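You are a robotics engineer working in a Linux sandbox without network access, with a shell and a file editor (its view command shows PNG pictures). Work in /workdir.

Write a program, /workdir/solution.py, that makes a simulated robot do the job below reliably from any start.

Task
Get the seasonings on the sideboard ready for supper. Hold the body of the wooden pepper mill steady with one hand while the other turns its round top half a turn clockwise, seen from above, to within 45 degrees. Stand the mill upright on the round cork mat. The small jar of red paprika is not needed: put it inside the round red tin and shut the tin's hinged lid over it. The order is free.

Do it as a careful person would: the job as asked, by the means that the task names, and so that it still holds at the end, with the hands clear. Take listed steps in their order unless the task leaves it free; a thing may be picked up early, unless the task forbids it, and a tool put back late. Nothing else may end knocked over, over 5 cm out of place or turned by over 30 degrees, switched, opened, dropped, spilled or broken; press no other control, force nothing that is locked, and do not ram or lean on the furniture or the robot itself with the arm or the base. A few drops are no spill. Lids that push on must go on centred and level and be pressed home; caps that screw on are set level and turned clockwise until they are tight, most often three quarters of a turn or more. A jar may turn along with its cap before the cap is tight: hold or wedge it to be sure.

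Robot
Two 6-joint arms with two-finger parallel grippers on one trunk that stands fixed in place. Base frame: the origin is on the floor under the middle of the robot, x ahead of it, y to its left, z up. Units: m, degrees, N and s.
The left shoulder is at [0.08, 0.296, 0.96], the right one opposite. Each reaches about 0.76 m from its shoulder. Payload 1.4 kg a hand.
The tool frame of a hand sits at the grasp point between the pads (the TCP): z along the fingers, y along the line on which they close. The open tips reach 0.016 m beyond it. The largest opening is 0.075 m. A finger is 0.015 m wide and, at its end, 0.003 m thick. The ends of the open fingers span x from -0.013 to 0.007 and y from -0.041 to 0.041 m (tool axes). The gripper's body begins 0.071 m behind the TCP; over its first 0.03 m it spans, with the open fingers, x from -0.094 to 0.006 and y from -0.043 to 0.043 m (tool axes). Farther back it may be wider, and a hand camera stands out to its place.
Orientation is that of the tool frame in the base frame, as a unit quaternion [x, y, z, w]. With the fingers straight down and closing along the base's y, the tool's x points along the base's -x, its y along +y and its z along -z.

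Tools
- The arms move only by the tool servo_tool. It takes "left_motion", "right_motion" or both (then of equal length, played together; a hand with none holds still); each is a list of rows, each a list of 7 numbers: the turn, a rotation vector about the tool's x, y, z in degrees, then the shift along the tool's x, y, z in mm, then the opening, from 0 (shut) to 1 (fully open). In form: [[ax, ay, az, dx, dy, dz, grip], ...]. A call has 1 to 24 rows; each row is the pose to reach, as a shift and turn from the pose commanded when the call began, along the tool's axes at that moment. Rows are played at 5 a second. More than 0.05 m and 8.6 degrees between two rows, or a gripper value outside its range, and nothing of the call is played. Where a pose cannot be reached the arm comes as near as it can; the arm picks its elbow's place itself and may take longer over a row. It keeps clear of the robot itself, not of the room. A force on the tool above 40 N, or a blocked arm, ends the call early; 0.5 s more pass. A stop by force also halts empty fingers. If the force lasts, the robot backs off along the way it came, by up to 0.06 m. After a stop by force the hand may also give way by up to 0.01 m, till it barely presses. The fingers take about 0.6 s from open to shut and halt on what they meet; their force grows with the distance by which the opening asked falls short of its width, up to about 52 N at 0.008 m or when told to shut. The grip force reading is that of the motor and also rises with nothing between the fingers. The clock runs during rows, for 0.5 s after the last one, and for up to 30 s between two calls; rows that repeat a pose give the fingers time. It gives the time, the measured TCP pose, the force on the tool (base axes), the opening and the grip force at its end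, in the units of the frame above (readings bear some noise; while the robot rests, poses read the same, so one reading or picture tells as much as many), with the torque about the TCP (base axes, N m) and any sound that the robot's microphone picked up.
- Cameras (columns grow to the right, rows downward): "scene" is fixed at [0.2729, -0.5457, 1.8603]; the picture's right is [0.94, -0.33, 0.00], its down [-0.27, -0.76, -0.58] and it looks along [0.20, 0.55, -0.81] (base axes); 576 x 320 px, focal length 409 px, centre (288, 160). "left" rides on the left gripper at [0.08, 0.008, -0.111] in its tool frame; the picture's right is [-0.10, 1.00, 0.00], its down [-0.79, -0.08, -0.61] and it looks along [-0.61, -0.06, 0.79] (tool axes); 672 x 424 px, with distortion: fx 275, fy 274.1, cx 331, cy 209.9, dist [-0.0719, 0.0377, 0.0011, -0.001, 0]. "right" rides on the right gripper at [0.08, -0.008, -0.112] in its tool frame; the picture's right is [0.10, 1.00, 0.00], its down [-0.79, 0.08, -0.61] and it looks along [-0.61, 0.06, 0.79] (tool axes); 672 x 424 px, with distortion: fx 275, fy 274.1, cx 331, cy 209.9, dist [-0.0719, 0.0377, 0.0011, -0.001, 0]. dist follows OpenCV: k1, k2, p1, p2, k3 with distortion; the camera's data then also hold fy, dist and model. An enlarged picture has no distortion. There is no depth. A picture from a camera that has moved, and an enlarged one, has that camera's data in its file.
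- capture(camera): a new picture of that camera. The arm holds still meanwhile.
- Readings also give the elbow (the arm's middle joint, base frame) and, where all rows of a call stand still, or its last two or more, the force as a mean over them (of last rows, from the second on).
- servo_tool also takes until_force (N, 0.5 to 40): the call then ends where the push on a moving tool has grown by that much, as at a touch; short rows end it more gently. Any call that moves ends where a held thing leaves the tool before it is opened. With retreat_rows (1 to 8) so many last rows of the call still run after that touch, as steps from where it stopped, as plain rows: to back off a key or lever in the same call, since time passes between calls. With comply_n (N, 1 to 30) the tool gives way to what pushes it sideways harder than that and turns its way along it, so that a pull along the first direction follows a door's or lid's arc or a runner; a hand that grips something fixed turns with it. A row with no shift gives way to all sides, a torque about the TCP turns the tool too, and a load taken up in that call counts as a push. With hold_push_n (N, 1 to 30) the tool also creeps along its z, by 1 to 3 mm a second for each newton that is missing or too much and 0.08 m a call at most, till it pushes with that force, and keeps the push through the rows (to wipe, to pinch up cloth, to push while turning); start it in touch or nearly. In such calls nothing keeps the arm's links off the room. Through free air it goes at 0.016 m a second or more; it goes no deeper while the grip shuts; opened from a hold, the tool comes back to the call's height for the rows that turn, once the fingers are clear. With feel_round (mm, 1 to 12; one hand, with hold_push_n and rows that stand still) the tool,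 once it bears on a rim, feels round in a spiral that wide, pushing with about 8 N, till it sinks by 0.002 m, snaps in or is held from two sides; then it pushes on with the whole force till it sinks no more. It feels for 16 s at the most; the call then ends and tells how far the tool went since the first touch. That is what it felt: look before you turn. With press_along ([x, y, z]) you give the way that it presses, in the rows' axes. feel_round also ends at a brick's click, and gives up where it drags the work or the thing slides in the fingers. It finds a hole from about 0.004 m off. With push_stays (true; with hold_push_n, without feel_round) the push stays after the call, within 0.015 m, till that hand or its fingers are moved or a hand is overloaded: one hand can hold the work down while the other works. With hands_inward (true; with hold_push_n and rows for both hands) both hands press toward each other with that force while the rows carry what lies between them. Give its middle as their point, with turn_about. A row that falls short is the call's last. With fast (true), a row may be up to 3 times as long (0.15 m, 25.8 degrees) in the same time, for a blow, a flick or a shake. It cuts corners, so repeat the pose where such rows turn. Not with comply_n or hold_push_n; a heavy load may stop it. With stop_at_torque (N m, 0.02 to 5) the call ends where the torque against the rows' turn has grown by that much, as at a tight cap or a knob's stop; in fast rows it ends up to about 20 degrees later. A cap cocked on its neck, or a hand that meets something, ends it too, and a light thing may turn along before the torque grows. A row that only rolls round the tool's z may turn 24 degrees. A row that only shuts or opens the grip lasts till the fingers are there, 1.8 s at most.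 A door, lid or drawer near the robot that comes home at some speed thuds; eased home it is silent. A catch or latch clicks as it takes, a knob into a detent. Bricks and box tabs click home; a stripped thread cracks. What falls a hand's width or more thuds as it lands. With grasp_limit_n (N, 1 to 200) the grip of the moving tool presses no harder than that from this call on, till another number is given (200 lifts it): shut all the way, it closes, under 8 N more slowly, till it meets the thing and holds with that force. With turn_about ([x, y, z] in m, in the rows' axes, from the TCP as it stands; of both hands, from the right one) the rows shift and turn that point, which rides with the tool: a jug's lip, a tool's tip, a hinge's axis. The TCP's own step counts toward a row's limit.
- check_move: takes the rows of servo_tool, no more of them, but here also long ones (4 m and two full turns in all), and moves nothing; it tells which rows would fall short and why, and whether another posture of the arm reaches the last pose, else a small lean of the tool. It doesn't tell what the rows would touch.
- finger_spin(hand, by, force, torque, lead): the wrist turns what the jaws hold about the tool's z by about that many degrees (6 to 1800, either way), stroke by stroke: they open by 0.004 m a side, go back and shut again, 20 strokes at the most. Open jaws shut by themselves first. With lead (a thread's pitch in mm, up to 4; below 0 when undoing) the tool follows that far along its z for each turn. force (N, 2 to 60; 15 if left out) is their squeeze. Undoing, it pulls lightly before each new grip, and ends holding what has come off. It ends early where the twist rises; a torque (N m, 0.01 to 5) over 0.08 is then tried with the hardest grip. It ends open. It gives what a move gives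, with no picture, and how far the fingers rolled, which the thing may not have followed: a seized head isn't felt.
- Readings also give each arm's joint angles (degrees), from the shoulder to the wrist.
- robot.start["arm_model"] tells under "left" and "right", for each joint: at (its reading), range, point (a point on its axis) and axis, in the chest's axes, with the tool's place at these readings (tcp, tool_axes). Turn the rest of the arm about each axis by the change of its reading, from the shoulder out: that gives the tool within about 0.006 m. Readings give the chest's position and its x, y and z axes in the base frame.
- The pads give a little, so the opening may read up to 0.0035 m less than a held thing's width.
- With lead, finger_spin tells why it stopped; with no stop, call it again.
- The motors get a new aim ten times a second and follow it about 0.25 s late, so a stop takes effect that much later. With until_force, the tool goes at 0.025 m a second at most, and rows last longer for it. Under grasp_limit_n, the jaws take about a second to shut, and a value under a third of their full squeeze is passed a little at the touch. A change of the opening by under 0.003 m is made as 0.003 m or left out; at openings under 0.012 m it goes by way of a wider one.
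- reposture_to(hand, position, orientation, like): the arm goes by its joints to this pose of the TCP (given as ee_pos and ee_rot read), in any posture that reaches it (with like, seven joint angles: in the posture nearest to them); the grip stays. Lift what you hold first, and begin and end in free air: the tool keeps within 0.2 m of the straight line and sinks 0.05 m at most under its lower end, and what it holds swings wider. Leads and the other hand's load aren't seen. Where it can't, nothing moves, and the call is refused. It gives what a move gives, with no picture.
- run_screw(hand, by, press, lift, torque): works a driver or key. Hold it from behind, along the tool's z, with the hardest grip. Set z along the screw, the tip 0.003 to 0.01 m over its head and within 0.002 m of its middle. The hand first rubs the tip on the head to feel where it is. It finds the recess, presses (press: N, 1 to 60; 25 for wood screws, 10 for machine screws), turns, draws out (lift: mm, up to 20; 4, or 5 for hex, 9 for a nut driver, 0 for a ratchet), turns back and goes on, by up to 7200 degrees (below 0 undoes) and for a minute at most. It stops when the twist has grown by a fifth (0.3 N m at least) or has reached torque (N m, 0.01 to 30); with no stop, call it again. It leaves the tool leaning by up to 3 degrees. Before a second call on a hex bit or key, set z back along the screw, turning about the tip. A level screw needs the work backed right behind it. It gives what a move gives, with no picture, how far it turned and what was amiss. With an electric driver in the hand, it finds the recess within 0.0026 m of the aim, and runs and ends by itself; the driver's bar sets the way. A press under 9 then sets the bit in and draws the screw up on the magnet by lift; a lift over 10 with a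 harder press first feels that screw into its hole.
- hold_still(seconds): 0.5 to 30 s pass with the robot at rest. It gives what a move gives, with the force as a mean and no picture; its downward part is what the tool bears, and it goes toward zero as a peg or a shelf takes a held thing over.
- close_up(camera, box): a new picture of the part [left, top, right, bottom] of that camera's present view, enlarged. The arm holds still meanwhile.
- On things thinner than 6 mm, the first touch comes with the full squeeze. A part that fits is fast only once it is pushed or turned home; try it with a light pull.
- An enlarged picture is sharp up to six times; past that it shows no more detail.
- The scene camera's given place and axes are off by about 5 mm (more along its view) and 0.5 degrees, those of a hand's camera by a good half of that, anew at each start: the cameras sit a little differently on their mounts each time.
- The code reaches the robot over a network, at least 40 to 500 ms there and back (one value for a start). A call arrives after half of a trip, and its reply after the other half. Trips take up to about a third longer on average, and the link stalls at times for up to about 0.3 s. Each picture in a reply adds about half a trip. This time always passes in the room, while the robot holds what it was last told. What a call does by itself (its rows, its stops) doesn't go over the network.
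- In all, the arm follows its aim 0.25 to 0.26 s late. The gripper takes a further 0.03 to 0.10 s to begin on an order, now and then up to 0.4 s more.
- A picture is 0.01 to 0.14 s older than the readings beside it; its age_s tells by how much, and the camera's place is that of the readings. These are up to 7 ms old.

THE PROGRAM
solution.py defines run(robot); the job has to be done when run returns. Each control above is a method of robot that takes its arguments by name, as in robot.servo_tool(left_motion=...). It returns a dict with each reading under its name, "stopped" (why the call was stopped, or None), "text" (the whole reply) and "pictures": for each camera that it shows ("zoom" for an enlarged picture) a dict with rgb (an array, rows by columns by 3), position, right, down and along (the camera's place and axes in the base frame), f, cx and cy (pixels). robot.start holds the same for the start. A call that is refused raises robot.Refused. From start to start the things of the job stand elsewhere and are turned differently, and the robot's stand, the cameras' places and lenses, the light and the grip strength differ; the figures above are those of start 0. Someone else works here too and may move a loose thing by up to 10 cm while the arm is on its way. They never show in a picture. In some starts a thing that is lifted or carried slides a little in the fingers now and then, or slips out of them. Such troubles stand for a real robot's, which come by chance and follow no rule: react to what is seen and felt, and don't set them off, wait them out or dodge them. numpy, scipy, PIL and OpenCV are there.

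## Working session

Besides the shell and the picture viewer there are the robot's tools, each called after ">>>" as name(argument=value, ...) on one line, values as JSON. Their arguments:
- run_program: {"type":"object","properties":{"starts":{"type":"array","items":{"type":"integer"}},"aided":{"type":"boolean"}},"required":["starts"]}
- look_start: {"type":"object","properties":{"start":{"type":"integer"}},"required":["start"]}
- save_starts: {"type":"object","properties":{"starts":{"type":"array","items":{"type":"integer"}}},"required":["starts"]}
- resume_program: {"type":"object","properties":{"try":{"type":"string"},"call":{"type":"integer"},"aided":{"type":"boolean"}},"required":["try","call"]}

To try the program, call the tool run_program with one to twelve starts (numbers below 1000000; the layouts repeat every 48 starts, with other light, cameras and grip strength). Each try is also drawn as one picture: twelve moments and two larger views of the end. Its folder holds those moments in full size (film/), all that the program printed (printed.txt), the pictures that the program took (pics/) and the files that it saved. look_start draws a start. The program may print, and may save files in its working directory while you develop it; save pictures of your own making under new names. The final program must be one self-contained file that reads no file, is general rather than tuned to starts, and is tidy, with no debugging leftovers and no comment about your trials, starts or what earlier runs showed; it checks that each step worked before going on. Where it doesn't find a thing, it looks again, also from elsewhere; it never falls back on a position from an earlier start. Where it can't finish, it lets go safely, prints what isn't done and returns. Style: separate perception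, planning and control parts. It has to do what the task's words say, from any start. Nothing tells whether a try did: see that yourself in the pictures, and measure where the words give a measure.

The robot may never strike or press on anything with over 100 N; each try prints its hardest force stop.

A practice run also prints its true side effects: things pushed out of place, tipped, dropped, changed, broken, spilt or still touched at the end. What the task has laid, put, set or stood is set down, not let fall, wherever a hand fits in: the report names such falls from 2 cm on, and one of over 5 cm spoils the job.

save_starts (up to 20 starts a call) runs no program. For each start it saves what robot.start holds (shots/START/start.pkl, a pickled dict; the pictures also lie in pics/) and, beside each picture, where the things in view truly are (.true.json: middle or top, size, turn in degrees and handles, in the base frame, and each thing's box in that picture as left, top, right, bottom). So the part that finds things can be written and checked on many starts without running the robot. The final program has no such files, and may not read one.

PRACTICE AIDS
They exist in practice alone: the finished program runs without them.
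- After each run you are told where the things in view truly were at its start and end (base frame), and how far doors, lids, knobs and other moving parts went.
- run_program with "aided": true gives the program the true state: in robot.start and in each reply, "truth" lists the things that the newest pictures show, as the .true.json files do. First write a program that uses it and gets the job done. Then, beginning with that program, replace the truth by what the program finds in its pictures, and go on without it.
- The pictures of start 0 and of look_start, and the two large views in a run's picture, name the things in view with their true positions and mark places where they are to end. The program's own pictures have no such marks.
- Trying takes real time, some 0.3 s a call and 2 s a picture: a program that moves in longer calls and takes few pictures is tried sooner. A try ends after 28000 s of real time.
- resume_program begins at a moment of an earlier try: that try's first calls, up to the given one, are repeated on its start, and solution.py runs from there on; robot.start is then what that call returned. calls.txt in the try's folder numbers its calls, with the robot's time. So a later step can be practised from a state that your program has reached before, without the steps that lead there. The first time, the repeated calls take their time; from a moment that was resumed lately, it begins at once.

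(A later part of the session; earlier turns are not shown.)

```bash
cd /workdir; cat src/20_planning.py
```

```text
# ======================================================================================
# Planning
# ======================================================================================

ROOMY = 0.02  # a margin beyond which more room is worth nothing
GOOD = 0.008  # a margin with which no other way is looked for
TIGHT = 0.002  # a margin that will just do
DECOR_DEPTH = 0.19  # behind this depth the sideboard carries its decorations, and the hands keep out
HOLD_HEIGHT = 0.019  # where the mill's body is held
STANCE_SCALE = np.array([1, 1, 1, 0.15, 0.15, 0.08])  # about how far the hand moves with each of a stance's numbers
STANDOFF = 0.07  # where a hand halts before a thing, and where it withdraws to
LIFT = np.array([0, 0, 0.01, 0, 0, 0])  # how far a thing is carried above what it stands on
STROKE = 30 * DEG
SHORT = 0.005  # how far short of the mill's axis the hands stay that hold and turn it
TIN_OPENING, HEAD_OPENING = 0.058, 0.066


def _section_distance(radial, height, inner, outer, low, high):
    """Signed distance to a ring of rectangular section."""
    across, along = np.maximum(inner - radial, radial - outer), np.maximum(low - height, height - high)
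    return np.hypot(np.maximum(across, 0), np.maximum(along, 0)) + np.minimum(np.maximum(across, along), 0)


def lid_distance(lid, points):
    local = apply(inverse(lid), points)
    disc = _section_distance(np.hypot(local[..., 0], local[..., 1]), local[..., 2], -1, RADIUS["lid"], 0, 0.010)
    return np.minimum(disc, np.linalg.norm(local - KNOB, axis=-1) - 0.012)


def ball_distance(points, balls):
    centres, radii = balls
    return np.concatenate([(cdist(part, centres) - radii).min(1) for part in np.array_split(points, len(points) // 999 + 1)])


@dataclass
class World:
    """What a hand has to keep clear of."""

    edge: Edge
    things: dict  # name: pose of the middle of its foot
    lid_angle: float
    back: float = DECOR_DEPTH
    other_arm: tuple = None

    def without(self, *names):
        return replace(self, things={name: frame for name, frame in self.things.items() if name not in names})

    def with_thing(self, name, frame):
        return replace(self, things={**self.things, name: frame})

    def reaching(self, point):
        """The same world with the back boundary moved far enough to grasp at this point."""
        return replace(self, back=max(self.back, self.edge.depth(point) + 0.045))

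    def differs(self, other):
        """Whether one of these things is elsewhere in the other world."""
        return any(np.linalg.norm((frame - other.things[name])[:3, 3]) > 0.008 for name, frame in self.things.items())

    def support(self, points):
        """Height of what a thing would stand on at these places."""
        height = np.full(np.shape(points)[:-1], TOP)
        for name, rise in (("mat", HEIGHT["mat"]), ("tin", TIN_FLOOR)):
            if name in self.things:
                over = np.linalg.norm(points[..., :2] - self.things[name][:2, 3], axis=-1) < RADIUS[name]
                height = np.where(over, TOP + rise, height)
        return height

    def distance(self, points, floors=True):
        """Distance to the nearest obstacle; without floors, what a thing may be stood on doesn't count."""
        depth = self.edge.depth(points)
        nearest = self.back - depth
        if floors:
            nearest = np.minimum(nearest, _section_distance(depth, points[..., 2], 0, 9, 0, TOP))
        for name, frame in self.things.items():
            if name == "lid":
                nearest = np.minimum(nearest, lid_distance(frame, points))
            elif floors or name != "mat":
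                local = apply(inverse(frame), points)
                section = np.hypot(local[..., 0], local[..., 1]), local[..., 2]
                inner = RADIUS["tin"] - TIN_WALL if name == "tin" else -1
                nearest = np.minimum(nearest, _section_distance(*section, inner, RADIUS[name], 0, HEIGHT[name]))
                if floors and name == "tin":
                    nearest = np.minimum(nearest, _section_distance(*section, -1, inner, 0, TIN_FLOOR))
        if self.other_arm is not None:
            centres, radii = self.other_arm
            close = np.all((points > centres.min(0) - 0.1) & (points < centres.max(0) + 0.1), -1)
            nearest[close] = np.minimum(nearest[close], ball_distance(points[close], self.other_arm))
        return nearest


def skin(name):
    """Points on the surface of a small thing, in its own frame."""
    ring = RADIUS[name] * heading(np.arange(8) * np.pi / 4)
    return np.concatenate([ring + level * HEIGHT[name] * UP for level in (0, 0.25, 0.5, 0.75, 1)])


def margins(world, arm, stances, opening):
    """For each stance, the lesser of the arm's clearance and its slack."""
    joints, slack = arm.solve(tool_pose(stances))
    margin, near = slack + 0.003, slack > -0.01
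    centres, radii = arm.balls(joints[near], np.broadcast_to(opening, near.shape)[near])
    margin[near] = np.minimum(margin[near], (world.distance(centres) - radii).min(-1))
    return margin


def load_margins(world, name, frames, floors=False):
    """Clearance of a carried thing at these poses."""
    return world.without(name).distance(apply(frames, skin(name)), floors).min(-1)


def worth(*parts):
    """Score of several margins: mostly the least of them, a little their mean."""
    parts = np.minimum(np.stack(np.broadcast_arrays(*parts)), ROOMY)
    return 0.8 * parts.min(0) + 0.2 * parts.mean(0), parts.min(0)


def between(stances, count):
    """count evenly spread stances on each leg of a chain of stances, with its ends."""
    share = np.arange(1, count + 1)[:, None] / count
    legs = stances[..., :-1, None, :] + np.diff(stances, axis=-2)[..., None, :] * share
    return np.concatenate([stances[..., :1, :], legs.reshape(stances.shape[:-2] + (-1, 6))], -2)


def stances_at(point, azimuth, dip, roll=0.0):
    azimuth, dip, roll = np.broadcast_arrays(azimuth, dip, roll)
    return np.concatenate([np.broadcast_to(point, azimuth.shape + (3,)), np.stack([azimuth, dip, roll], -1)], -1)


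def backed_off(stance, way):
    """The stance drawn back along the fingers."""
    out = stance.copy()
    out[..., :3] -= way * tool_pose(stance)[..., :3, 2]
    return out


def straight_in(stance):
    """The chain that leads to a stance along the fingers."""
    return np.stack([backed_off(stance, 0.06), stance], -2)


def approach(grasp, lying=False, rise=0.015):
    """The chain from the halt before a thing to the grasp."""
    if lying:
        return straight_in(grasp)
    halt = grasp.copy()
    halt[..., :3] += rise * UP - STANDOFF * heading(grasp[..., 3])
    return np.stack([halt, grasp], -2)


@dataclass
class Plan:
    arm: Arm
    margin: float
    chains: dict  # name of a move: its stances
    choice: np.ndarray = None  # the parameters that they come from


# ---- Carrying ------------------------------------------------------------------------

@dataclass
class Goal:
    """Where a thing is to stand: within spread of a point or of another thing's middle, the nearer the better."""

    target: object
    spread: float = 0.0
    pull: float = 0.3  # margin that is worth giving up for each metre nearer to it
    fall: float = 0.0  # how far above the floor it is let go, where the hand does not fit in any deeper
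    lying: bool = False  # whether it is laid on its side, as it has been found

    @property
    def thing(self):
        return self.target if isinstance(self.target, str) else None

    @property
    def in_tin(self):
        return self.thing == "tin"

    def point(self, world):
        return world.things[self.thing][:3, 3] if self.thing else self.target


def _put_box(goal):
    """Bounds of: the spot's x and y, azimuth, change of dip and roll, and the way in (x, y, azimuth, dip)."""
    tilts = np.array([25, 100] if goal.lying else [10, 0]) * DEG
    high = np.r_[goal.spread, goal.spread, 85 * DEG, tilts, np.array([0.03, 0.03, 0.4, 0.6]) * goal.in_tin]
    return -high, high


def _resting(name, grip, angles, spot, height):
    """Stances with these angles that put the thing's middle over a spot and its lowest point at a height."""
    points = apply(tool_pose(np.c_[np.zeros((len(angles), 3)), angles]) @ grip, skin(name))
    return np.c_[spot[:, :2] - points.mean(1)[:, :2], height - points[..., 2].min(1), angles]


def _put_chain(world, name, grip, goal, rows):
    """Stances from above the goal down to where the thing, held as grip tells, rests."""
    ahead, aside, up = np.moveaxis(grip[..., :3, 2] @ LEVEL_TOOL.T, -1, 0)
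    dip, roll = (53 * DEG, 0.0) if goal.lying else (-np.arctan2(ahead, np.hypot(aside, up)), np.arctan2(aside, up))
    angles = np.c_[rows[:, 2], dip + rows[:, 3], roll + rows[:, 4]]
    spot = goal.point(world)[:2] + rows[:, :2]
    down = _resting(name, grip, angles, spot, world.support(spot) + goal.fall)
    if not goal.in_tin:
        return np.stack([down + LIFT, down], 1)
    above = _resting(name, grip, angles + np.c_[rows[:, 7:], np.zeros(len(rows))], spot + rows[:, 5:7],
                     TOP + HEIGHT["tin"] + 0.018)
    free = down + np.outer(rows[:, 8], [0, 0, 0, 0, 0.3, 0]) + [0, 0, 0.03, 0, 0, 0]
    return np.stack([above, free, down], 1)


def _judge_put(world, arm, name, grip, goal, rows):
    chain = _put_chain(world, name, grip, goal, rows)
    path = between(chain, 3 if goal.in_tin else 1)
    frames = tool_pose(path) @ grip[..., None, :, :]
    parts = [load_margins(world, name, frames).min(1)]
    if goal.in_tin:
        parts.append(margins(world.without(name), arm, path, TIN_OPENING).min(1))
    else:
        leaving = between(approach(chain[:, -1], goal.lying), 2)
        parts.append(margins(world.without(name), arm, np.concatenate([path[:, :1], leaving], 1), WIDEST).min(1))
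        parts.append(world.edge.depth(frames[:, -1, :3, 3]) - RADIUS[name])
    lean = abs(frames[:, -1, :3, 2]) @ ([0, 0, 0.3] if goal.in_tin else [0, 0.5, 2]) if goal.lying else abs(rows[:, 3])
    cost = goal.pull * np.linalg.norm(rows[:, :2], axis=1) + 0.02 * lean + 0.002 * abs(rows[:, 7:]).sum(1)
    return parts, cost, chain


def raised(stance, by=1.0):
    """The stance that lifts a thing clear; a little back as well, so that it takes no more reach."""
    return stance + by * (LIFT - np.insert(0.003 * heading(stance[..., 3]), [3] * 3, 0, -1))


def _standing_grasps(name, frame, rows):
    azimuth, dip, higher, short = rows[:, :4].T
    points = frame[:3, 3] + (GRIP_HEIGHTS[name][0] + higher[:, None]) * UP - short[:, None] * heading(azimuth)
    return stances_at(points, azimuth, dip)


def _lying_grasps(name, frame, rows):
    """The jaws shut across the thing's axis; its ends may lie a little aside of their middle, until they do."""
    azimuth, dip, aside, along = rows[:, :4].T
    lengthwise = bearing(frame[:3, 2]) + np.arctan(2 * aside / HEIGHT[name])
    roll = np.arctan(np.tan(azimuth - lengthwise) / np.sin(dip))
    return backed_off(stances_at(middle(name, frame) + 0.003 * UP + along[:, None] * frame[:3, 2], azimuth, dip, roll), 0.004)


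def plan_carry(world, arm, name, goal):
    """Chooses a grasp with which the thing can be both picked up and put down at the goal.

    A far thing may be taken higher up and by the fingers' tips, as the flatter hand then reaches farther.
    """
    frame = world.things[name]
    world = world.reaching(middle(name, frame)).reaching(goal.point(world))
    way = frame[:2, 3] - arm.base[:2]
    facing = bearing(way)
    reach = max(np.linalg.norm(way), np.linalg.norm((goal.point(world) - arm.base)[:2]) + 0.11 * goal.in_tin)
    far, shortest = ramp(reach, 0.67, 0.72), 0.013 * ramp(reach, 0.70, 0.76)
    grasps = _lying_grasps if goal.lying else _standing_grasps

    def judge(rows):
        grasp = grasps(name, frame, rows)
        path = np.concatenate([between(approach(grasp, goal.lying), 3), raised(grasp, 2)[:, None]], 1)
        parts, cost, _ = _judge_put(world, arm, name, seat(inverse(tool_pose(grasp)) @ frame), goal, rows[:, 5:])
        score, margin = worth(margins(world.without(name), arm, path, WIDEST - rows[:, 4:5]).min(1), *parts)
        cost += 0.002 * abs(rows[:, 0] - facing) + 0.001 * abs(rows[:, 0] - rows[:, 7])
        return score - cost - abs(rows[:, 2:5]) @ [0.1, 0.2, 0.25], margin

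    if goal.lying:
        box = [(facing - 90 * DEG, facing + 90 * DEG), (25 * DEG, 78 * DEG), (-0.012, 0.012), (-0.018, 0.018)]
    else:
        box = [(facing - 70 * DEG, facing + 70 * DEG), ((20 - 15 * far) * DEG, 55 * DEG),
               (0, far * np.ptp(GRIP_HEIGHTS[name])), (0, shortest)]
    low, high = np.r_[box, [(0, WIDEST - GRIP_WIDTH[name] - 0.016)], np.transpose(_put_box(goal))].T
    straight = np.clip(np.r_[facing, (30 - 20 * far) * DEG, high[2:4], 0, 0, 0, facing, np.zeros(6)], low, high)
    best, margin = search(judge, low, high, rounds=20, seeds=[straight], enough=GOOD)
    grasp = grasps(name, frame, best[None])[0]
    put = _put_chain(world, name, seat(inverse(tool_pose(grasp)) @ frame), goal, best[None, 5:])[0]
    return Plan(arm, margin, {"pick": approach(grasp, goal.lying), "opening": WIDEST - best[4], "put": put}, best[5:])


def plan_put(world, arm, name, grip, goal, earlier=None):
    """Chooses how to stand a thing, held as grip tells, at the goal; if it can, much as an earlier plan did."""
    world = world.reaching(goal.point(world))

    def judge(rows):
        parts, cost, chain = _judge_put(world, arm, name, grip, goal, rows)
        score, margin = worth(*parts)
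        if earlier is not None:
            cost = cost + 0.03 * np.linalg.norm((chain[:, 0] - earlier.chains["put"][0]) * STANCE_SCALE, axis=1)
        return score - cost, margin

    seeds = [] if earlier is None else [earlier.choice]
    best, margin = search(judge, *_put_box(goal), first=300, seeds=seeds, enough=GOOD / 2 if seeds else GOOD)
    return Plan(arm, margin, {"put": _put_chain(world, name, grip, goal, best[None])[0]}, best)


def free_spots(world, name, point, near=False):
    """A few spots at which a thing might be put down: near a point, or else roomy ones on its way there."""
    along, depth = np.meshgrid(np.arange(-0.3, 0.31, 0.01), np.arange(0.06, 0.145, 0.02))
    spots = world.edge.points(along.ravel(), depth.ravel())
    room = np.min([world.without(name).distance(spots + height * UP, floors=False) for height in (0.03, 0.14)], 0)
    for other, gap in (("mat", 0.03), ("tin", 0.0)):
        if other in world.things:
            room = np.minimum(room, np.linalg.norm(spots - world.things[other][:3, 3], axis=1) - RADIUS[other] + gap)
    merit = np.minimum(room, 0.16) - 0.2 * abs(along.ravel()) - (0.6 if near else 0.1) * np.linalg.norm(spots - point, axis=1)
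    merit -= room < RADIUS[name] + 0.04
    found = []
    for _ in range(4):
        found.append(spots[merit.argmax()])
        merit[np.linalg.norm(spots - found[-1], axis=1) < 0.05] = -np.inf
    return found


# ---- Turning the mill's top ----------------------------------------------------------

def swung(stance, angle):
    """The turning hand's stance after a swing round the mill's axis."""
    out = stance + [0, 0, 0, angle, 0, 0]
    out[..., :3] += SHORT * (heading(stance[..., 3]) - heading(out[..., 3]))
    return out


def turning_chains(foot, angles):
    """The holding and the turning hand's moves for the angles: holder's azimuth and dip, turner's azimuth and dip."""
    hold = stances_at(foot + HOLD_HEIGHT * UP - SHORT * heading(angles[..., 0]), angles[..., 0], angles[..., 1])
    height = MILL_NECK + 0.016 * np.sin(angles[..., 3:4]) + 0.007 * np.cos(angles[..., 3:4])  # the tips stay above it
    middle = stances_at(foot + height * UP - SHORT * heading(angles[..., 2]), angles[..., 2], angles[..., 3])
    begin, end = swung(middle, STROKE / 2), swung(middle, -STROKE / 2)
    return {"hold": approach(hold, rise=0.005), "reach": straight_in(begin), "stroke": np.stack([begin, end], -2)}


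def plan_turning(world, holder, turner, in_place):
    """Chooses the two grasps and, unless the mill is to stay in place, the spot for them.

    The holder has to come in nearly level, or its fingers would cover the mill's top as well. Its camera then
    hangs lower than the sideboard's top, so the spot lies near the front edge.
    """
    now = world.things["mill"][:3, 3]
    bare = replace(world.without("mill"), other_arm=None)

    def feet(rows):
        if in_place:
            return np.tile(now, (len(rows), 1))
        return world.edge.points(rows[:, 5], rows[:, 4])

    def judge(rows):
        foot = feet(rows)
        chains = turning_chains(foot, rows)
        swing = np.concatenate([between(chains["stroke"], 2), chains["reach"][:, :1]], 1)
        held, sizes = holder.balls(holder.solve(tool_pose(chains["hold"][:, 1]))[0], 2 * RADIUS["mill"])
        centres, radii = turner.balls(turner.solve(tool_pose(swing))[0], HEAD_OPENING)
        apart = [(ball_distance(moving.reshape(-1, 3), (still, sizes)).reshape(-1, len(radii)) - radii).min()
                 for moving, still in zip(centres, held)]
        parts = [margins(bare, holder, between(chains["hold"], 2), WIDEST).min(1) + 0.004,
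                 margins(bare, turner, swing, HEAD_OPENING).min(1), np.array(apart) - 0.004]
        if not in_place:
            parts.append(bare.distance(apply(pose(foot + 0.047 * UP), skin("mill")[:8])).min(1) - 0.01)
        if not in_place and "mat" in world.things:
            parts.append(np.linalg.norm((foot - world.things["mat"][:3, 3])[:, :2], axis=1) - RADIUS["mat"] - 0.04)
        score, margin = worth(*parts)
        return score - 0.004 * abs(rows[:, 1]) - 0.001 * rows[:, 3] + 0.05 * rows[:, 4] - 0.005 * np.linalg.norm(
            foot - now, axis=1), margin

    (hold_low, hold_high), (turn_low, turn_high) = (np.sort(-arm.side * np.array(span) * DEG)
                                                    for arm, span in ((holder, (0, 70)), (turner, (10, 100))))
    best, margin = search(judge, [hold_low, 0, turn_low, 5 * DEG, 0.045, -0.2],
                          [hold_high, 15 * DEG, turn_high, 75 * DEG, 0.09, 0.2], rounds=20, brood=80, enough=GOOD)
    return Plan(holder, margin, {"foot": feet(best[None])[0], "angles": best[:4]})


# ---- Shutting the lid ----------------------------------------------------------------

def _lid_moves(world, rows, side):
    """Stances and openings that keep the lid's edge between the jaws while it swings down."""
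    (place, inset, behind, azimuth, dip, last_azimuth, last_dip, wide, narrow, last) = rows.T[:, :, None]
    share = np.linspace(0, 1, 8)
    angles = world.lid_angle + (last - world.lid_angle) * share
    lids = lid_frame(world.things["tin"], angles)
    local = (RADIUS["lid"] - inset)[..., None] * heading(place) + (0.004 + behind * (1 - share))[..., None] * UP
    points = np.einsum("nkij,nkj->nki", lids[..., :3, :3], local) + lids[..., :3, 3]
    azimuth, dip = azimuth + (last_azimuth - azimuth) * share, dip + (last_dip - dip) * share
    normal = np.einsum("nkji,nkj->nki", spin(2, azimuth) @ spin(1, dip), side * lids[..., :3, 2])
    stances = stances_at(points, azimuth, dip, np.unwrap(np.arctan2(normal[..., 2], normal[..., 1])))
    return stances, wide + (narrow - wide) * share, angles


def plan_lid(world, arm):
    """Chooses how the open jaws go astride the lid's edge, to push it over and then to let it down.

    The lid falls shut by itself from about 65 degrees, so the lower the jaws can go with it, the more softly.
    """
    world = world.reaching(world.things["lid"][:3, 3])
    bare, fingers = world.without("lid"), 2 * len(arm.FINGER)

    def judge(rows, side):
        stances, openings, angles = _lid_moves(world, rows, side)
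        path = np.concatenate([stances, backed_off(stances[:, -1:], 0.05)], 1)
        room = margins(bare, arm, path, np.c_[openings, openings[:, -1]]).min(1)
        entering = margins(world, arm, between(straight_in(stances[:, 0]), 3), openings[:, :1]).min(1)
        lids = lid_frame(world.things["tin"], angles)
        centres, radii = arm.balls(arm.solve(tool_pose(stances))[0], openings)
        gaps = lid_distance(lids, centres) - radii
        tips = np.stack([np.full_like(openings, 0.002), side * openings / 2, np.full_like(openings, 0.016)], -1)
        outer, inner = (apply(inverse(lids) @ tool_pose(stances), (tips * [1, sign, 1])[:, :, None])[:, :, 0]
                        for sign in (1, -1))
        pushes = np.where(angles > 50 * DEG, RADIUS["lid"] - np.hypot(outer[..., 0], outer[..., 1]), 1).min(1)
        bears = np.where(angles < 85 * DEG, RADIUS["lid"] - np.hypot(inner[..., 0], inner[..., 1]), 1).min(1)
        astride = np.minimum(outer[..., 2] - 0.006, -inner[..., 2]).min(1)
        score, margin = worth(room + 0.004, entering + 0.002, gaps[..., :fingers].min((1, 2)) + 0.010,
                              gaps[..., fingers:].min((1, 2)) - 0.005, pushes - 0.005, astride + 0.01)
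        lever = (HINGE[0] - outer[:, 0, 0]) - 0.07
        return (score + 0.2 * np.minimum(bears, 0.015) - 0.012 * rows[:, 9] - 0.03 * rows[:, 7:9].sum(1)
                + 0.1 * np.minimum(lever, 0.02)), margin

    low = [90 * DEG, 0.0, -0.025, -80 * DEG, -10 * DEG, -80 * DEG, -10 * DEG, 0.04, 0.032, 8 * DEG]
    high = [270 * DEG, 0.045, 0.025, 80 * DEG, 60 * DEG, 80 * DEG, 60 * DEG, WIDEST, 0.06, 42 * DEG]
    found = [(side, *search(lambda rows: judge(rows, side), low, high, rounds=20, brood=80, enough=GOOD))
             for side in (1, -1)]
    side, best, margin = max(found, key=lambda each: judge(each[1][None], each[0])[0][0])
    stances, openings, _ = (part[0] for part in _lid_moves(world, best[None], side))
    return Plan(arm, margin, {"enter": straight_in(stances[0]), "swing": stances, "openings": openings,
                              "leave": np.stack([stances[-1], backed_off(stances[-1], 0.05)])})


# ---- Getting there -------------------------------------------------------------------

def plan_path(world, arm, start, end, opening, load=None):
    """A chain of stances from start to end round all obstacles; a load (name, grip) is kept low."""
    count = int(np.clip(np.linalg.norm((end - start) * STANCE_SCALE) / 0.04 + 3, 4, 10))

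    def chains(rows):
        detours = np.pad(rows.reshape(len(rows), -1, 6), ((0, 0), (1, 1), (0, 0)))
        return np.linspace(start, end, detours.shape[1]) + detours

    def room_along(path):
        room = margins(world, arm, path, opening)
        if load is None:
            return room, 0.0
        frames = tool_pose(path) @ load[1]
        feet = frames[..., :3, 3]
        room = np.minimum.reduce([room, load_margins(world, load[0], frames),
                                  load_margins(world, load[0], frames, floors=True) + 0.012])
        tilt = 0.0 if lies(tool_pose(start) @ load[1]) else 1 - frames[..., 2, 2]
        exposure = feet[..., 2] - TOP + 2 * np.maximum(0.04 - world.edge.depth(feet), 0) + 0.2 * tilt
        return room, exposure.mean(-1)

    ends = room_along(np.stack([start, end]))[0]

    def judge(rows):
        path = between(chains(rows), count)
        room, exposure = room_along(path)
        steps = np.linalg.norm(np.diff(path, axis=1) * STANCE_SCALE, axis=-1)
        gone = np.c_[np.zeros(len(rows)), steps.cumsum(1)]
        wanted = np.minimum(np.minimum(ends[0] + 0.3 * gone, ends[1] + 0.3 * (gone[:, -1:] - gone)), 1.5 * ROOMY)
        lack = np.maximum(wanted - room, 0)
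        score = -lack.max(1) - lack.mean(1) - 0.02 * gone[:, -1] - 0.1 * exposure - 0.1 * steps.max(1)
        return score, (room - np.minimum(wanted - 2 * TIGHT, 0)).min(1)

    straight = np.zeros((1, 12))
    if judge(straight)[1][0] >= min(*ends, 1.5 * ROOMY) - 1e-4 and load is None:
        return Plan(arm, max(min(ends), TIGHT), {"path": np.stack([start, end])})
    plans = []
    for vias, brood, rounds in ((2, 40, 16), (2, 120, 22), (3, 160, 26)):
        bound = np.tile([0.2, 0.15, 0.15, 0.6, 0.6, 0.6 * (load is None)], vias)
        seeds = [0 * bound, np.random.default_rng(1).uniform(-bound, bound, (2 * brood, len(bound))) / 3]
        best, margin = search(judge, -bound, bound, first=2 * brood, rounds=rounds, brood=brood, seeds=seeds)
        plans.append(Plan(arm, margin, {"path": chains(best[None])[0]}))
        if margin > max(min(*ends, 3 * TIGHT) - 0.001, TIGHT):
            break
    return max(plans, key=lambda plan: plan.margin)


def legs(world, name, grip, chain):
    """A loaded hand's path, cut so that a load which slides down on one leg cannot shove anything far."""
    path = between(chain, 20)
    feet = (tool_pose(path) @ grip)[:, :3, 3]
    gaps = [np.linalg.norm((feet[1:] - frame[:3, 3])[:, :2], axis=1) - RADIUS[other] - RADIUS[name]
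            for other, frame in world.without(name, "lid").things.items()]
    allowed = np.clip(np.min([np.ones(len(feet) - 1), *gaps], 0) + 0.03, 0.03, 0.12)
    count = np.cumsum(np.linalg.norm(np.diff(feet, axis=0) * [1, 1, 0.4], axis=1) / allowed)
    cuts = np.searchsorted(count, np.linspace(0, count[-1], int(count[-1]) + 2)[1:-1])
    return [leg for leg in np.split(path[1:], cuts) if len(leg)]


def plan_peek(world, arm):
    """A stance from which the hand's camera looks past the lid into the tin, as steeply as may be."""
    target = world.things["tin"][:3, 3] + 0.07 * UP

    def stances(rows):
        azimuth, slope, distance = rows.T
        sight = (spin(2, azimuth) @ spin(1, slope))[..., 0]
        axes = tool_pose(stances_at(np.zeros(3), azimuth, slope + 15 * DEG))[..., :3, :3]
        return stances_at(target - distance[:, None] * sight - axes @ arm.CAMERA, azimuth, slope + 15 * DEG), sight

    def judge(rows):
        stance, sight = stances(rows)
        line = target - sight[:, None] * np.linspace(0.03, 0.25, 12)[:, None]
        score, margin = worth(margins(world, arm, stance, WIDEST) - 0.01, lid_distance(world.things["lid"], line).min(1) - 0.015)
        return score + 0.02 * rows[:, 1], margin

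    best, margin = search(judge, [-85 * DEG, 20 * DEG, 0.17], [85 * DEG, 60 * DEG, 0.35], first=200, rounds=10, brood=60)
    return Plan(arm, margin, {"peek": stances(best[None])[0]})


def plan_lookout(world, arm, along, target):
    """A stance in front of the sideboard, near this place along it, from which the hand's camera sees the target."""
    point = world.edge.points(along, -0.11) + 0.15 * UP
    wanted = np.r_[point, 0.7 * bearing(target - point), 40 * DEG, 0.0]
    span = np.array([0.12, 0.1, 0.08, 0.4, 0.2, 0.0])

    def judge(rows):
        room = margins(world, arm, wanted + rows * span, WIDEST)
        return np.minimum(room, 2 * ROOMY) - 0.005 * (rows ** 2).sum(1), room

    return wanted + span * search(judge, -np.ones(6), np.ones(6), first=100, rounds=8, brood=40, seeds=[np.zeros(6)])[0]
```

```bash
cd /workdir; cat src/30_control.py; cat dev/hooks.py; cat dev/ed.py; cat dev/moves.py
```

```text
# ======================================================================================
# Control
# ======================================================================================

BRISK, STEADY, GENTLE = 0.03, 0.02, 0.012  # the tool's shift from row to row
ROW_TURN = 4.5 * DEG  # the most that the tool, or any joint, turns from row to row


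class Trouble(Exception):
    """A step has not gone as planned."""


class Hand:
    """Moves one hand to where it is truly meant to be, by what the belief knows of the arm's errors."""

    def __init__(self, robot, arm, belief):
        self.robot, self.arm, self.belief, self.side = robot, arm, belief, arm.name
        self.aim = belief.tools[self.side]  # the pose last commanded
        self.opening = WIDEST  # the opening last commanded
        self.lying = False  # whether what it has last picked up lay on its side
        self.way_out = None  # opening and stances by which it gets clear of what it is near
        self.trim = np.zeros(6)  # by how much the commands must lead for the soft joints to get there
        self.sag = np.zeros(6)  # the part of that which is due to the load last lifted

    @property
    def stance(self):
        return stance_of(self.belief.tool(self.side))

    @property
    def width(self):
        return self.belief.openings[self.side]

    def _commands(self, stances):
        tools = tool_pose(stances)
        read = inverse(self.belief.error(self.side, self.arm.solve(tools)[0] - self.arm.offsets)) @ tools
        return pose(read[..., :3, 3] + self.trim[:3], turn(self.trim[3:]) @ read[..., :3, :3])

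    def _lag(self):
        read = self.belief.tools[self.side]
        return np.r_[self.aim[:3, 3] - read[:3, 3], turn_vector(self.aim[:3, :3] @ read[:3, :3].T)]

    def _play(self, poses, openings):
        for first in range(0, len(poses), 24):
            batch, grips = poses[first:first + 24], openings[first:first + 24]
            steps = inverse(self.aim) @ batch
            rows = np.c_[turn_vector(steps[:, :3, :3]) / DEG, steps[:, :3, 3] * 1000, np.clip(grips / WIDEST, 0, 1)]
            reply = self.robot.servo_tool(**{self.side + "_motion": rows.tolist()})
            self.belief.note(reply)
            self.aim, self.opening = batch[-1], grips[-1]
            if reply["stopped"] or any("out of reach" in key for key in reply):
                self.aim = self.belief.tools[self.side]
            if reply["stopped"]:
                raise Trouble(f"the {self.side} hand was stopped: {reply['stopped']}")

    def follow(self, chain, pace=GENTLE, openings=None):
        """Goes through these stances, with these openings or the present one."""
        chain = np.array(chain, ndmin=2)
        openings = np.r_[self.opening, np.broadcast_to(self.opening if openings is None else openings, len(chain))]
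        chain = np.r_[[self.stance], chain]
        marks = np.linspace(0, len(chain) - 1, 100 * (len(chain) - 1) + 1)
        poses = self._commands(np.column_stack([np.interp(marks, np.arange(len(chain)), column) for column in chain.T]))
        poses = nudge(np.outer(np.maximum(1 - marks, 0), twist(self.aim @ inverse(poses[0])))) @ poses
        steps = twist(inverse(poses[:-1]) @ poses[1:])
        swings = np.c_[np.linalg.norm(steps[:, 3:], axis=1), abs(np.diff(self.arm.solve(poses)[0], axis=0))]
        time = np.r_[0, np.cumsum(np.maximum(np.linalg.norm(steps[:, :3], axis=1) / pace, swings.max(1) / ROW_TURN) + 1e-6)]
        rows = np.searchsorted(time, np.linspace(0, time[-1], int(time[-1]) + 2)[1:] - 1e-9)
        self._play(poses[rows], np.interp(marks[rows], np.arange(len(chain)), openings))

    def settle(self, stance, within=0.002):
        """Corrects the hand's place in free air until it rests at this stance."""
        for share in (0.9, 0.8, 0.7, 0.7):
            miss = twist(inverse(tool_pose(stance)) @ self.belief.tool(self.side))
            if np.linalg.norm(miss[:3]) < within and np.linalg.norm(miss[3:]) < 2 * DEG:
                return
            self.trim = self.trim + share * (self._lag() - self.trim)
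            self.follow(stance)

    def lift(self):
        """Raises a load just clear of what it stands on. About half of the lead this takes is the joints' friction."""
        start, self.trim = self.stance, np.zeros(6)
        self.follow(raised(start, 2))
        self.settle(raised(start), 0.006)
        self.sag = self._lag() / 2

    def lower(self, chain, to_floor):
        """Lowers a load along a chain of stances: to its end, or until the load stands, as is expected there."""
        self.trim = self.sag * (not to_floor)
        self.follow(chain)
        for beyond in (0.003, 0.007, 0.011) if to_floor else ():
            before = self.stance[2]
            self.follow(chain[-1] - [0, 0, beyond, 0, 0, 0])
            if before - self.stance[2] < 0.0015 and self.stance[2] < chain[-1, 2] + 0.004:
                return

    def grip(self, opening):
        self._play(np.array([self.aim] * 2), np.full(2, opening))

    def back_out(self):
        """Opens the jaws and leaves what the hand is near, by the way it has been given."""
        if self.way_out is not None:
            (opening, chain), self.way_out = self.way_out, None
            if opening > self.opening:
                self.grip(opening)
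            self.follow(chain)
            self.trim = np.zeros(6)




# ---- dev hooks
import pickle as _pk, time as _tm, traceback as _tb
_f = None; _rec = []; _last = [None]
def _log(*a):
    with np.printoptions(precision=1, suppress=True, linewidth=250):
        print(*a, file=_f, flush=True)
def _st(s): return np.r_[s[:3]*1e3, s[3:]/DEG].round().astype(int).tolist()
def _wrap(owner, name, fn):
    get = owner.__getitem__ if isinstance(owner, dict) else lambda n: getattr(owner, n)
    old = get(name)
    def new(*a, **k):
        t = _tm.process_time()
        try: r = old(*a, **k)
        except Exception as e:
            fn(a, k, e, _tm.process_time() - t); raise
        fn(a, k, r, _tm.process_time() - t); return r
    new.__name__ = name
    owner.__setitem__(name, new) if isinstance(owner, dict) else setattr(owner, name, new)
def _note(a, k, r, t): _last[0] = a[1]
def _played(a, k, r, t):
    h, o = a[0], _last[0]; lag = h._lag()
    extra = {k: v for k, v in o.items() if 'sound' in k or 'reach' in k or 'clear' in k or 'hear' in k}
    _log('  t%.0f' % o['clock'], h.side[0], len(a[1]), _st(h.stance), 'lag', lag[:3]*1e3, lag[3:]/DEG, 'w%.1f' % (h.width*1e3), 'F', np.array(o[h.side+'_ft_force']), o['stopped'] or '', extra or '')
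    if o['stopped']: _log('   TEXT', o['text'][:300].replace('\n', ' | '))
def _seen(a, k, r, t):
    s = a[0]; b = s.belief; F = b.frames(); c = a[1].camera
    _log(' see', len(_rec) - 1, c, list(a[2]) or '', ' '.join('%s%s(%.0f,%.0f,%.0f)' % (n, '*' if not isinstance(r, Exception) and n in r else '', *(F[n][:3, 3]-[0, 0, TOP])*1e3) for n in F if n != 'lid'), 'lid%s%.0f' % ('*' if not isinstance(r, Exception) and 'lid' in r else '', b.lid_angle/DEG), '|', _q[0], 'sway', b.mean[b.slot[c+' sway']][:3]*1e3 if c != 'scene' else '', *['tilt %.0f' % (np.arccos(min(1,F[n][2, 2]))/DEG) for n in F if b.holder(n)])
    _q[0] = None
_q = [None]
def _fit(a, k, r, t):
    if _q[0] is None and not isinstance(r, Exception): _q[0] = 'chi%.0f ' % r.surprise + ' '.join('%s %.2f/%.1f' % (n, q, r.visible[n]) for n, q in r.quality.items())
def _plan(name):
    def fn(a, k, r, t):
        if isinstance(r, Plan): _log(' ' + name, r.arm.name, 'margin %.1f' % (r.margin*1e3), '%.1fs' % t, {k: _st(v[-1]) if np.ndim(v) == 2 else (v*1e3 if k == 'foot' else v/DEG).round().tolist() for k, v in r.chains.items() if k in ('pick', 'put', 'foot', 'swing', 'peek') or k == 'angles' and len(v) == 4})
    return fn
_wrap(Belief, 'note', _note); _wrap(Hand, '_play', _played); _wrap(Sight, 'interpret', _seen); _wrap(Matcher, 'fit', _fit)
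_wrap(Sight, 'weigh_edge', lambda a, k, r, t: _log(' edge %.0f %.1f' % (a[0].edge.front*1e3, a[0].edge.facing/DEG)))
for _n in ['plan_carry', 'plan_put', 'plan_turning', 'plan_lid', 'plan_path', 'plan_peek']: _wrap(globals(), _n, _plan(_n))
_wrap(Matcher, 'wood_in_tin', lambda a, k, r, t: _log(' wood %.0f' % (r*1e6)))
for _n in ['survey', 'clear_hands', 'stow_jar', 'shut_lid', 'turn_top', 'stand_mill']:
    _wrap(Job, _n, lambda a, k, r, t, n=_n: _log('==', n, repr(r), 'turned %.0f' % (a[0].turned/DEG), [(a[0].belief.mean[a[0].belief.slot[s+' joints']]/DEG).round(1) for s in ('left', 'right')]))
_oi = Sight.interpret
def _interp(self, picture, wanted):
    b = self.belief
    _rec.append((picture.camera, _raw[0], copy.deepcopy(b.__dict__ | {'arms': None, 'models': None}), list(wanted), self.edge and (self.edge.front, self.edge.facing)))
    r = _oi(self, picture, wanted)
    im = picture.rgb.clip(0, 255).astype(np.uint8)[:, :, ::-1].copy(); cam = b.camera(picture)
    for n, (P, *_) in self.matcher.contours(b, b.mean, b.frames(), 2)[0].items():
        for p in picture.project(cam, P): cv2.circle(im, tuple(p.round().astype(int).tolist()), 1, (0, 255, 0) if n in r else (255, 0, 255), -1)
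    cv2.imwrite('see%03d.jpg' % (len(_rec) - 1), im if picture.camera == 'scene' else im[::-1, ::-1])
    return r
Sight.interpret = _interp
_raw = [None]; _op = Picture.__init__
def _pinit(self, camera, data): _raw[0] = data; _op(self, camera, data)
Picture.__init__ = _pinit
_run = run
def run(robot):
    global _f
    _f = open('log.txt', 'w')
    try: _run(robot)
    except Exception: _log(_tb.format_exc()); print(_tb.format_exc()[-600:])
    finally:
        for e in _rec: e[1]['rgb'] = cv2.imencode('.png', e[1]['rgb'])[1] if e[1] is not robot.start['pictures']['scene'] else e[1]['rgb']
        _pk.dump((robot.start, _rec), open('rec.pkl', 'wb'))
def sub(fn,a,b):
    import glob
    fn=glob.glob('/workdir/src/'+fn+'*')[0]
    s=open(fn).read(); assert s.count(a)==1,(fn,a,s.count(a)); open(fn,'w').write(s.replace(a,b))
def cut(fn,a,z,b):
    import glob
    fn=glob.glob('/workdir/src/'+fn+'*')[0]
    s=open(fn).read(); assert s.count(a)==1,(fn,a,s.count(a)); i=s.index(a); j=s.index(z,i) if z else len(s); open(fn,'w').write(s[:i]+b+s[j:])
from common import *
import glob,os
for d in sorted(glob.glob('/workdir/runs/0[12][0-9]_*')):
    r=os.path.basename(d)
    if int(r[:3])<19 or not os.path.exists(d+'/rec.pkl') or r in('022_start218','023_start33'): continue
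    s,rec=pickle.load(open(d+'/rec.pkl','rb'))
    B=[restore(s,e) for e in rec]
    for k in range(5,len(B)-1):
        a,b=B[k].frames(),B[k+1].frames()
        for n in THINGS:
            if n in a and n in b and not B[k].holder(n) and not B[k+1].holder(n) and not lies(b[n]):
                mv=(b[n]-a[n])[:3,3]
                if np.linalg.norm(mv)>.025:
                    w=World(Edge(0.2,0.),{n:b[n]},0.,back=5)
                    gaps={h:min((w.distance(c,False)-rr).min() for c,rr in B[k].bulk(h)) for h in('left','right')}
                    h=min(gaps,key=gaps.get); st=stance_of(B[k].tool(h))
                    j=max(i for i in range(k) if np.linalg.norm(B[i].tool(h)[:3,3]-st[:3])>.02) ; p0=B[j].tool(h)[:3,3]
                    f=heading(st[3]); 
                    print(r,n,'see',k,'from',(a[n][:2,3]*1e3).round(),'move %.0f'%(np.linalg.norm(mv)*1e3),'dir vs x %4.0f'%(bearing(mv)/DEG),'along/side %4.0f %4.0f'%(mv@f*1e3,np.cross(f,mv)[2]*1e3),h[0],'gap %4.0f'%(gaps[h]*1e3),'dist now %.0f before %.0f'%(np.linalg.norm((st[:3]-a[n][:3,3])[:2])*1e3,np.linalg.norm((p0-a[n][:3,3])[:2])*1e3),flush=True)
```

```bash
cd /workdir; sed -n 1,330p src/10_perception.py
```

```text
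# ======================================================================================
# Perception
# ======================================================================================

RED, WOOD = range(2)
COLOUR = {"tin": RED, "lid": RED, "mat": WOOD, "mill": WOOD, "jar": RED}
CONVINCING = {"tin": 0.68, "lid": 0.6, "mat": 0.7, "mill": 0.66, "jar": 0.48}  # how well a contour must be borne out
KNOWN, NEW, DOUBTED = 0.8, 1.0, 1.15  # the share of that asked at a thing's known place, a new one, one seen empty
TILE = 0.06  # side of the squares in which the sideboard is searched


def ramp(values, low, high):
    return np.clip((values - low) / (high - low), 0, 1)


def sample(image, pixels):
    """Interpolated values of an image at pixel positions; zero outside."""
    flat = pixels.reshape(-1, 2).astype(np.float32)
    grid = np.pad(flat, ((0, 512 - len(flat) % 512), (0, 0))).reshape(-1, 512, 2)
    values = cv2.remap(image, grid, None, cv2.INTER_LINEAR).reshape((-1,) + image.shape[2:])
    return values[:len(flat)].reshape(pixels.shape[:-1] + image.shape[2:])


class Picture:
    """An undistorted, white-balanced picture with maps of how red and how wood-coloured each pixel is."""

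    def __init__(self, camera, data):
        self.camera = camera
        self.focal = np.array([data["f"], data.get("fy", data["f"])])
        self.centre = np.array([data["cx"], data["cy"]]) - 0.5
        axes = Rotation.from_matrix(np.c_[data["right"], data["down"], data["along"]])
        self.given = pose(data["position"], axes.as_matrix())
        rgb = data["rgb"].astype(np.float32)
        if "dist" in data:
            lens = np.array([[self.focal[0], 0, self.centre[0]], [0, self.focal[1], self.centre[1]], [0, 0, 1]])
            rgb = cv2.undistort(rgb, lens, np.asarray(data["dist"]))
        self.size = np.array(rgb.shape[1::-1])
        patches = cv2.resize(rgb, None, fx=0.25, fy=0.25, interpolation=cv2.INTER_AREA).reshape(-1, 3) + 1
        patches = patches[patches.mean(1) >= np.percentile(patches.mean(1), 40)]
        tint = 1 - patches.min(1) / patches.max(1) + (patches.max(1) > 250)
        white = np.median(patches[tint <= np.percentile(tint, 60)], 0)
        self.rgb = rgb * (white.mean() / white)
        hue, saturation, value = cv2.split(cv2.cvtColor(cv2.GaussianBlur(self.rgb, (0, 0), 0.7), cv2.COLOR_RGB2HSV))
        hue, lit = (hue + 180) % 360 - 180, ramp(value, 8, 25)
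        red = lit * ramp(saturation, 0.25, 0.45) * ramp(hue, -25, -12) * ramp(hue, 19, 12)
        wood = lit * ramp(saturation, 0.2, 0.38) * ramp(hue, 12, 19) * ramp(hue, 62, 50)
        self.colours = np.dstack([red, wood]).astype(np.float32)

    def project(self, camera, points):
        """Pixel positions of points for a pose of the camera; points behind it land far outside."""
        local = apply(inverse(camera), points)
        return np.clip(local[..., :2] / np.maximum(local[..., 2:], 1e-3) * self.focal + self.centre, -3e3, 3e3)

    def inside(self, pixels, border):
        return np.all((pixels > border) & (pixels < self.size - 1 - border), -1)

    def stencil(self, camera, bodies):
        """A mask of the pixels covered by convex bodies, each given by points."""
        mask = np.zeros(self.size[::-1], np.uint8)
        for points in bodies:
            if apply(inverse(camera), points)[:, 2].max() > 0.01:
                corners = np.round(self.project(camera, points) * 8).astype(np.int32)
                cv2.fillConvexPoly(mask, cv2.convexHull(corners), 1, shift=3)
        return mask


class Shape:
    """A round thing's surface, sampled so that its contour from any side comes quickly."""

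    def __init__(self, name):
        self.name, outline = name, OUTLINES[name]
        self.step = 0.0015 if RADIUS[name] < 0.05 else 0.003
        runs = np.diff(outline, axis=0)
        normals = unit(np.c_[runs[:, 1], -runs[:, 0]])
        walls, rims = [], []
        for k, (corner, run, normal) in enumerate(zip(outline, runs, normals)):
            count = max(1, round(np.linalg.norm(run) / self.step))
            if abs(normal[0]) > 1e-3:
                walls += [[*(corner + run * (i + 0.5) / count), *normal] for i in range(count)]
            if k and runs[k - 1, 0] * run[1] > runs[k - 1, 1] * run[0]:
                angles = np.arange(0, 2 * np.pi, self.step / corner[0])
                rims += [[*corner, angle, *normals[k - 1], *normal] for angle in angles]
        self.walls, self.rims = np.array(walls).T, np.array(rims).T
        ring = heading(np.arange(32) * np.pi / 16)
        rings = [radius * ring + height * UP for radius, height in outline]
        self.slices = np.array([np.r_[lower, upper] for lower, upper in zip(rings, rings[1:])])

    def contour(self, picture, camera, frame, spacing=4):
        """Points of the contour some pixels apart, its outward normals in the picture, and the colours inside it."""
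        eye = apply(inverse(frame), camera[None, :3, 3])[0]
        range_, facing = max(np.hypot(*eye[:2]), 1e-6), bearing(eye)
        radius, height, out, up = self.walls
        cosine = (radius + up / out * (height - eye[2])) / range_
        radius, height, out, up, cosine = (np.tile(row[abs(cosine) < 1], 2)[:, None]
                                           for row in (radius, height, out, up, cosine))
        sides = heading(facing + np.arccos(cosine[:, 0]) * np.repeat([1, -1], len(cosine) // 2))
        radii, heights, angle, out0, up0, out1, up1 = self.rims
        across, above = range_ * np.cos(angle - facing) - radii, eye[2] - heights
        keep = (across * out0 + above * up0 > 0) != (across * out1 + above * up1 > 0)
        round_ = heading(angle[keep])
        points = np.r_[radius * sides + height * UP, radii[keep, None] * round_ + heights[keep, None] * UP]
        outward = np.r_[out * sides + up * UP, (out0 + out1)[keep, None] * round_ + (up0 + up1)[keep, None] * UP]
        normals = np.cross(np.r_[out * UP - up * sides, np.cross(UP, round_)], points - eye)
        normals *= np.sign((normals * outward).sum(1))[:, None]
        stride = max(1.0, spacing * np.linalg.norm(eye) / picture.focal[0] / self.step)
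        pick = np.arange(0, len(points), stride).astype(int)
        points, normals = points[pick], unit((normals[pick] @ frame[:3, :3].T @ camera[:3, :3])[:, :2])
        colours = np.full(len(points), COLOUR[self.name])
        if self.name == "jar":
            colours[points[:, 2] > JAR_CAP] = WOOD
        return apply(frame, points), normals, colours


SHAPES = {name: Shape(name) for name in OUTLINES}
BALL = unit(np.array([(x, y, z) for x in (-1, 0, 1) for y in (-1, 0, 1) for z in (-1, 0, 1) if x or y or z], float))


def colour_at(maps, pixels, colours):
    return np.choose(colours, np.moveaxis(sample(maps, pixels), -1, 0))


def contrast(maps, pixels, normals, colours, reach):
    """How much more of its own colour lies just inside each point of a contour than just outside."""
    return colour_at(maps, pixels - reach * normals, colours) - colour_at(maps, pixels + reach * normals, colours)


def find_edges(picture, pixels, normals, colours, reach):
    """The likeliest edge within reach along each normal: its place, and how clear it is from 0 to 1."""
    steps = np.arange(-reach - 3, reach + 3.1, 0.5)
    lines = pixels[:, None] + steps[:, None] * normals[:, None]
    rgb = sum(sample(picture.rgb, lines + side * normals[:, None, ::-1] * [1, -1]) for side in (-1, 0, 1)) / 3
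    own = colour_at(picture.colours, lines, colours[:, None])
    change = rgb[:, 8:-4] - rgb[:, 4:-8]
    grey = change.mean(-1, keepdims=True)
    slope = np.sqrt(((change - grey) ** 2 + 0.07 * grey ** 2).sum(-1)) / (rgb.mean((1, 2))[:, None] + 30)
    merit = slope * (0.1 + own[:, :-12]) * (1.4 - own[:, 12:]) * np.exp(-0.5 * (steps[6:-6] / reach) ** 2)
    rows, best = np.arange(len(pixels))[:, None], merit.argmax(1)
    for _ in range(4):
        best = np.clip(best, 1, slope.shape[1] - 2)
        before, peak, after = slope[rows, best[:, None] + [-1, 0, 1]].T
        offset = steps[6:-6][best] + 0.5 * np.clip((before - after) / np.minimum(2 * (before - 2 * peak + after), -1e-9),
                                                   -1, 1)
        best = best + np.argmax([before, peak, after], 0) - 1
    return pixels + offset[:, None] * normals, np.minimum(merit.max(1) / 0.08, 1)


def spreads(shift, angle):
    """Six standard deviations from millimetres and degrees."""
    return np.r_[np.broadcast_to(shift, 3) / 1000, np.broadcast_to(angle, 3) * DEG]


class Belief:
    """Where the things, the cameras and the hands truly are: a Kalman filter fed with contours.

    An arm is off by its joints' offsets and by a shift, measured at the pose that it starts in, which both last,
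    and by a sway, which changes as it moves.
    """

    PARTS = ["scene", *OUTLINES,
             *(f"{side} {part}" for side in ("left", "right") for part in ("joints", "shift", "sway", "mount"))]
    SWAY = spreads(1.3, 0.25)
    RESTING = spreads([30, 30, 0.3], [0, 0, 15])
    HELD, SLID = spreads([4, 0.7, 4], [1, 5, 1]), spreads([6, 1.5, 6], [4, 8, 4])

    def __init__(self, arms, start):
        self.arms = arms  # kept as they truly are, for planning
        self.models = copy.deepcopy(arms)  # as the readings have them
        self.slot = {part: slice(6 * k, 6 * k + 6) for k, part in enumerate(self.PARTS)}
        self.mean, self.covariance = np.zeros(6 * len(self.PARTS)), np.zeros((6 * len(self.PARTS),) * 2)
        self.anchors = {}  # thing: (the hand that holds it or a fixed pose, its pose seen from there)
        self.joints, self.tools, self.openings = {}, {}, {}  # each arm's latest readings
        self.reset("scene", spreads([5, 5, 10], 0.6))
        for side in arms:
            self.reset(side + " joints", np.array([0.5, 0.5, 0.5, 3.5, 2.5, 3]) * DEG)
            self.reset(side + " shift", spreads([4, 4, 2.5], 0))
            self.reset(side + " mount", spreads([2, 2, 3.5], 0.35))
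            self.reset(side + " sway", self.SWAY)
        self.set_lid(LID_OPEN, 2 * DEG)
        self.note(start)
        self.first_joints = dict(self.joints)

    def copy(self):
        other = copy.copy(self)
        other.mean, other.covariance, other.anchors = self.mean.copy(), self.covariance.copy(), dict(self.anchors)
        return other

    def adopt(self, other):
        self.mean, self.covariance, self.anchors = other.mean, other.covariance, other.anchors
        for side, arm in self.arms.items():
            arm.offsets = self.mean[self.slot[side + " joints"]].copy()
            arm.base = self.models[side].base + self._shift(side, self.mean)

    def reset(self, part, deviations, keep=0.0):
        """Forgets what is known of a part, all of it or all but a share."""
        slot = self.slot[part]
        self.mean[slot] *= keep
        self.covariance[slot, :] *= keep
        self.covariance[:, slot] *= keep
        self.covariance[slot, slot] += np.diag((1 - keep ** 2) * deviations ** 2)

    def loosen(self, part, deviations):
        self.covariance[self.slot[part], self.slot[part]] += np.diag(deviations ** 2)

    def note(self, reply):
        """Takes in the arms' readings."""
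        for side, arm in self.arms.items():
            joints = arm.read_joints(reply)
            moved = np.linalg.norm(joints - self.joints.get(side, joints))
            self.reset(side + " sway", self.SWAY, keep=np.exp(-moved / 0.5))
            self.loosen(side + " joints", np.full(6, 0.06 * DEG * np.sqrt(moved)))
            self.joints[side], self.openings[side] = joints, reply[side + "_width"]
            self.tools[side] = pose(reply[side + "_ee_pos"], Rotation.from_quat(reply[side + "_ee_rot"]).as_matrix())

    def set_lid(self, angle, deviation):
        self.reset("lid", np.r_[deviation, np.zeros(5)])
        self.mean[self.slot["lid"].start] = angle

    def set_resting(self, name, frame, deviations=RESTING):
        self.anchors[name] = pose(frame[:3, 3]), pose(np.zeros(3), frame[:3, :3])
        self.reset(name, deviations)

    def set_held(self, name, side):
        self.anchors[name] = side, seat(inverse(self.tool(side)) @ self.frames()[name])
        self.reset(name, self.HELD)

    def set_slid(self, name, way):
        """A held thing has slid down in the jaws by about so much since they shut."""
        self.reset(name, self.SLID)
        self.mean[self.slot[name]][:3] = -way * self.anchors[name][1][:3, 2]

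    def holder(self, name):
        parent = self.anchors.get(name, (None,))[0]
        return parent if isinstance(parent, str) else None

    def load(self, side):
        """What a hand holds and its pose in the hand, or None."""
        for name in self.anchors:
            if self.holder(name) == side:
                return name, nudge(self.mean[self.slot[name]]) @ self.anchors[name][1]
        return None

    def place(self, name):
        return self.frames()[name][:3, 3]

    @property
    def lid_angle(self):
        return self.mean[self.slot["lid"].start]

    def _shift(self, side, state):
        model, first = self.models[side], self.first_joints[side]
        drift = model.tool(first + state[..., self.slot[side + " joints"]]) - model.tool(first)
        return state[..., self.slot[side + " shift"]][..., :3] - drift[..., :3, 3]

    def error(self, side, joints, state=None):
        """The motion that takes a hand from where it is read at these joint angles to where it is."""
        state, model = self.mean if state is None else state, self.models[side]
        tool = shifted(model.tool(joints + state[..., self.slot[side + " joints"]]), self._shift(side, state))
        return tool @ nudge(state[..., self.slot[side + " sway"]]) @ inverse(model.tool(joints))

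    def tool(self, side, state=None):
        return self.error(side, self.joints[side], state) @ self.tools[side]

    def bulk(self, side):
        arm = self.arms[side]
        return arm.groups(self.joints[side] + arm.offsets, self.openings[side])

    def camera(self, picture, state=None):
        state, side = self.mean if state is None else state, picture.camera
        if side == "scene":
            return picture.given @ nudge(state[..., self.slot["scene"]])
        return self.error(side, self.joints[side], state) @ picture.given @ nudge(state[..., self.slot[side + " mount"]])

    def frames(self, state=None):
        state = self.mean if state is None else state
        frames = {name: (self.tool(parent, state) if isinstance(parent, str) else parent)
                  @ nudge(state[..., self.slot[name]]) @ local for name, (parent, local) in self.anchors.items()}
        if "tin" in frames:
            frames["lid"] = lid_frame(frames["tin"], state[..., self.slot["lid"].start])
        return frames


@dataclass
class Fit:
    """The outcome of matching the belief to one picture."""

    belief: Belief
    surprise: float  # squared size of the belief's change, in standard deviations
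    quality: dict  # thing: how well the picture bears out the part of its contour that is in view
    visible: dict  # thing: that part's share

    def shows(self, name, demand=KNOWN):
        return (self.surprise < 50 and self.visible.get(name, 0) > (0.25 if demand == KNOWN else 0.4)
                and self.quality[name] > CONVINCING[name] * demand)

    def lacks(self, name):
        """Whether the thing's place is in good view and plainly empty."""
        return self.visible.get(name, 0) > 0.6 and self.quality[name] < 0.5 * CONVINCING[name]

    def seen(self):
        return {name for name in self.visible if self.shows(name)}

    def missing(self):
        """The things that the picture should show, but doesn't."""
        return {name for name, share in self.visible.items() if share > 0.45} - self.seen()


class Matcher:
    """Matches a belief to one picture."""

    def __init__(self, picture, belief, edge):
        self.picture = picture
        camera = belief.camera(picture)
        self.screens = []  # what hides things: (distance from the camera, mask)
        for side in belief.arms:
            groups = belief.bulk(side)[:Arm.CAMERA_GROUP] if side == picture.camera else belief.bulk(side)
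            for count, (centres, radii) in enumerate(groups):
                swell = 0.008 if side != picture.camera else 0.002 if count < 2 else 0.011
                points = (centres[:, None] + (radii[:, None, None] + swell) * BALL).reshape(-1, 3)
                self.screens.append((np.linalg.norm(centres - camera[:3, 3], axis=1).min() - 0.03,
                                     picture.stencil(camera, [points])))
        if edge is not None and camera[2, 3] < TOP + 0.003:
            front = np.concatenate([edge.points(np.linspace(-0.7, 0.7, 57)) + rise * UP for rise in (0.003, -0.03, -0.1)])
            front = front[apply(inverse(camera), front)[:, 2] > 0.005]
            self.screens.append((0.0, picture.stencil(camera, [front] if len(front) else [])))

    def screen(self, distance):
        mask = np.zeros(self.picture.size[::-1], np.uint8)
        for near, cover in self.screens:
            if near < distance:
                mask |= cover
```

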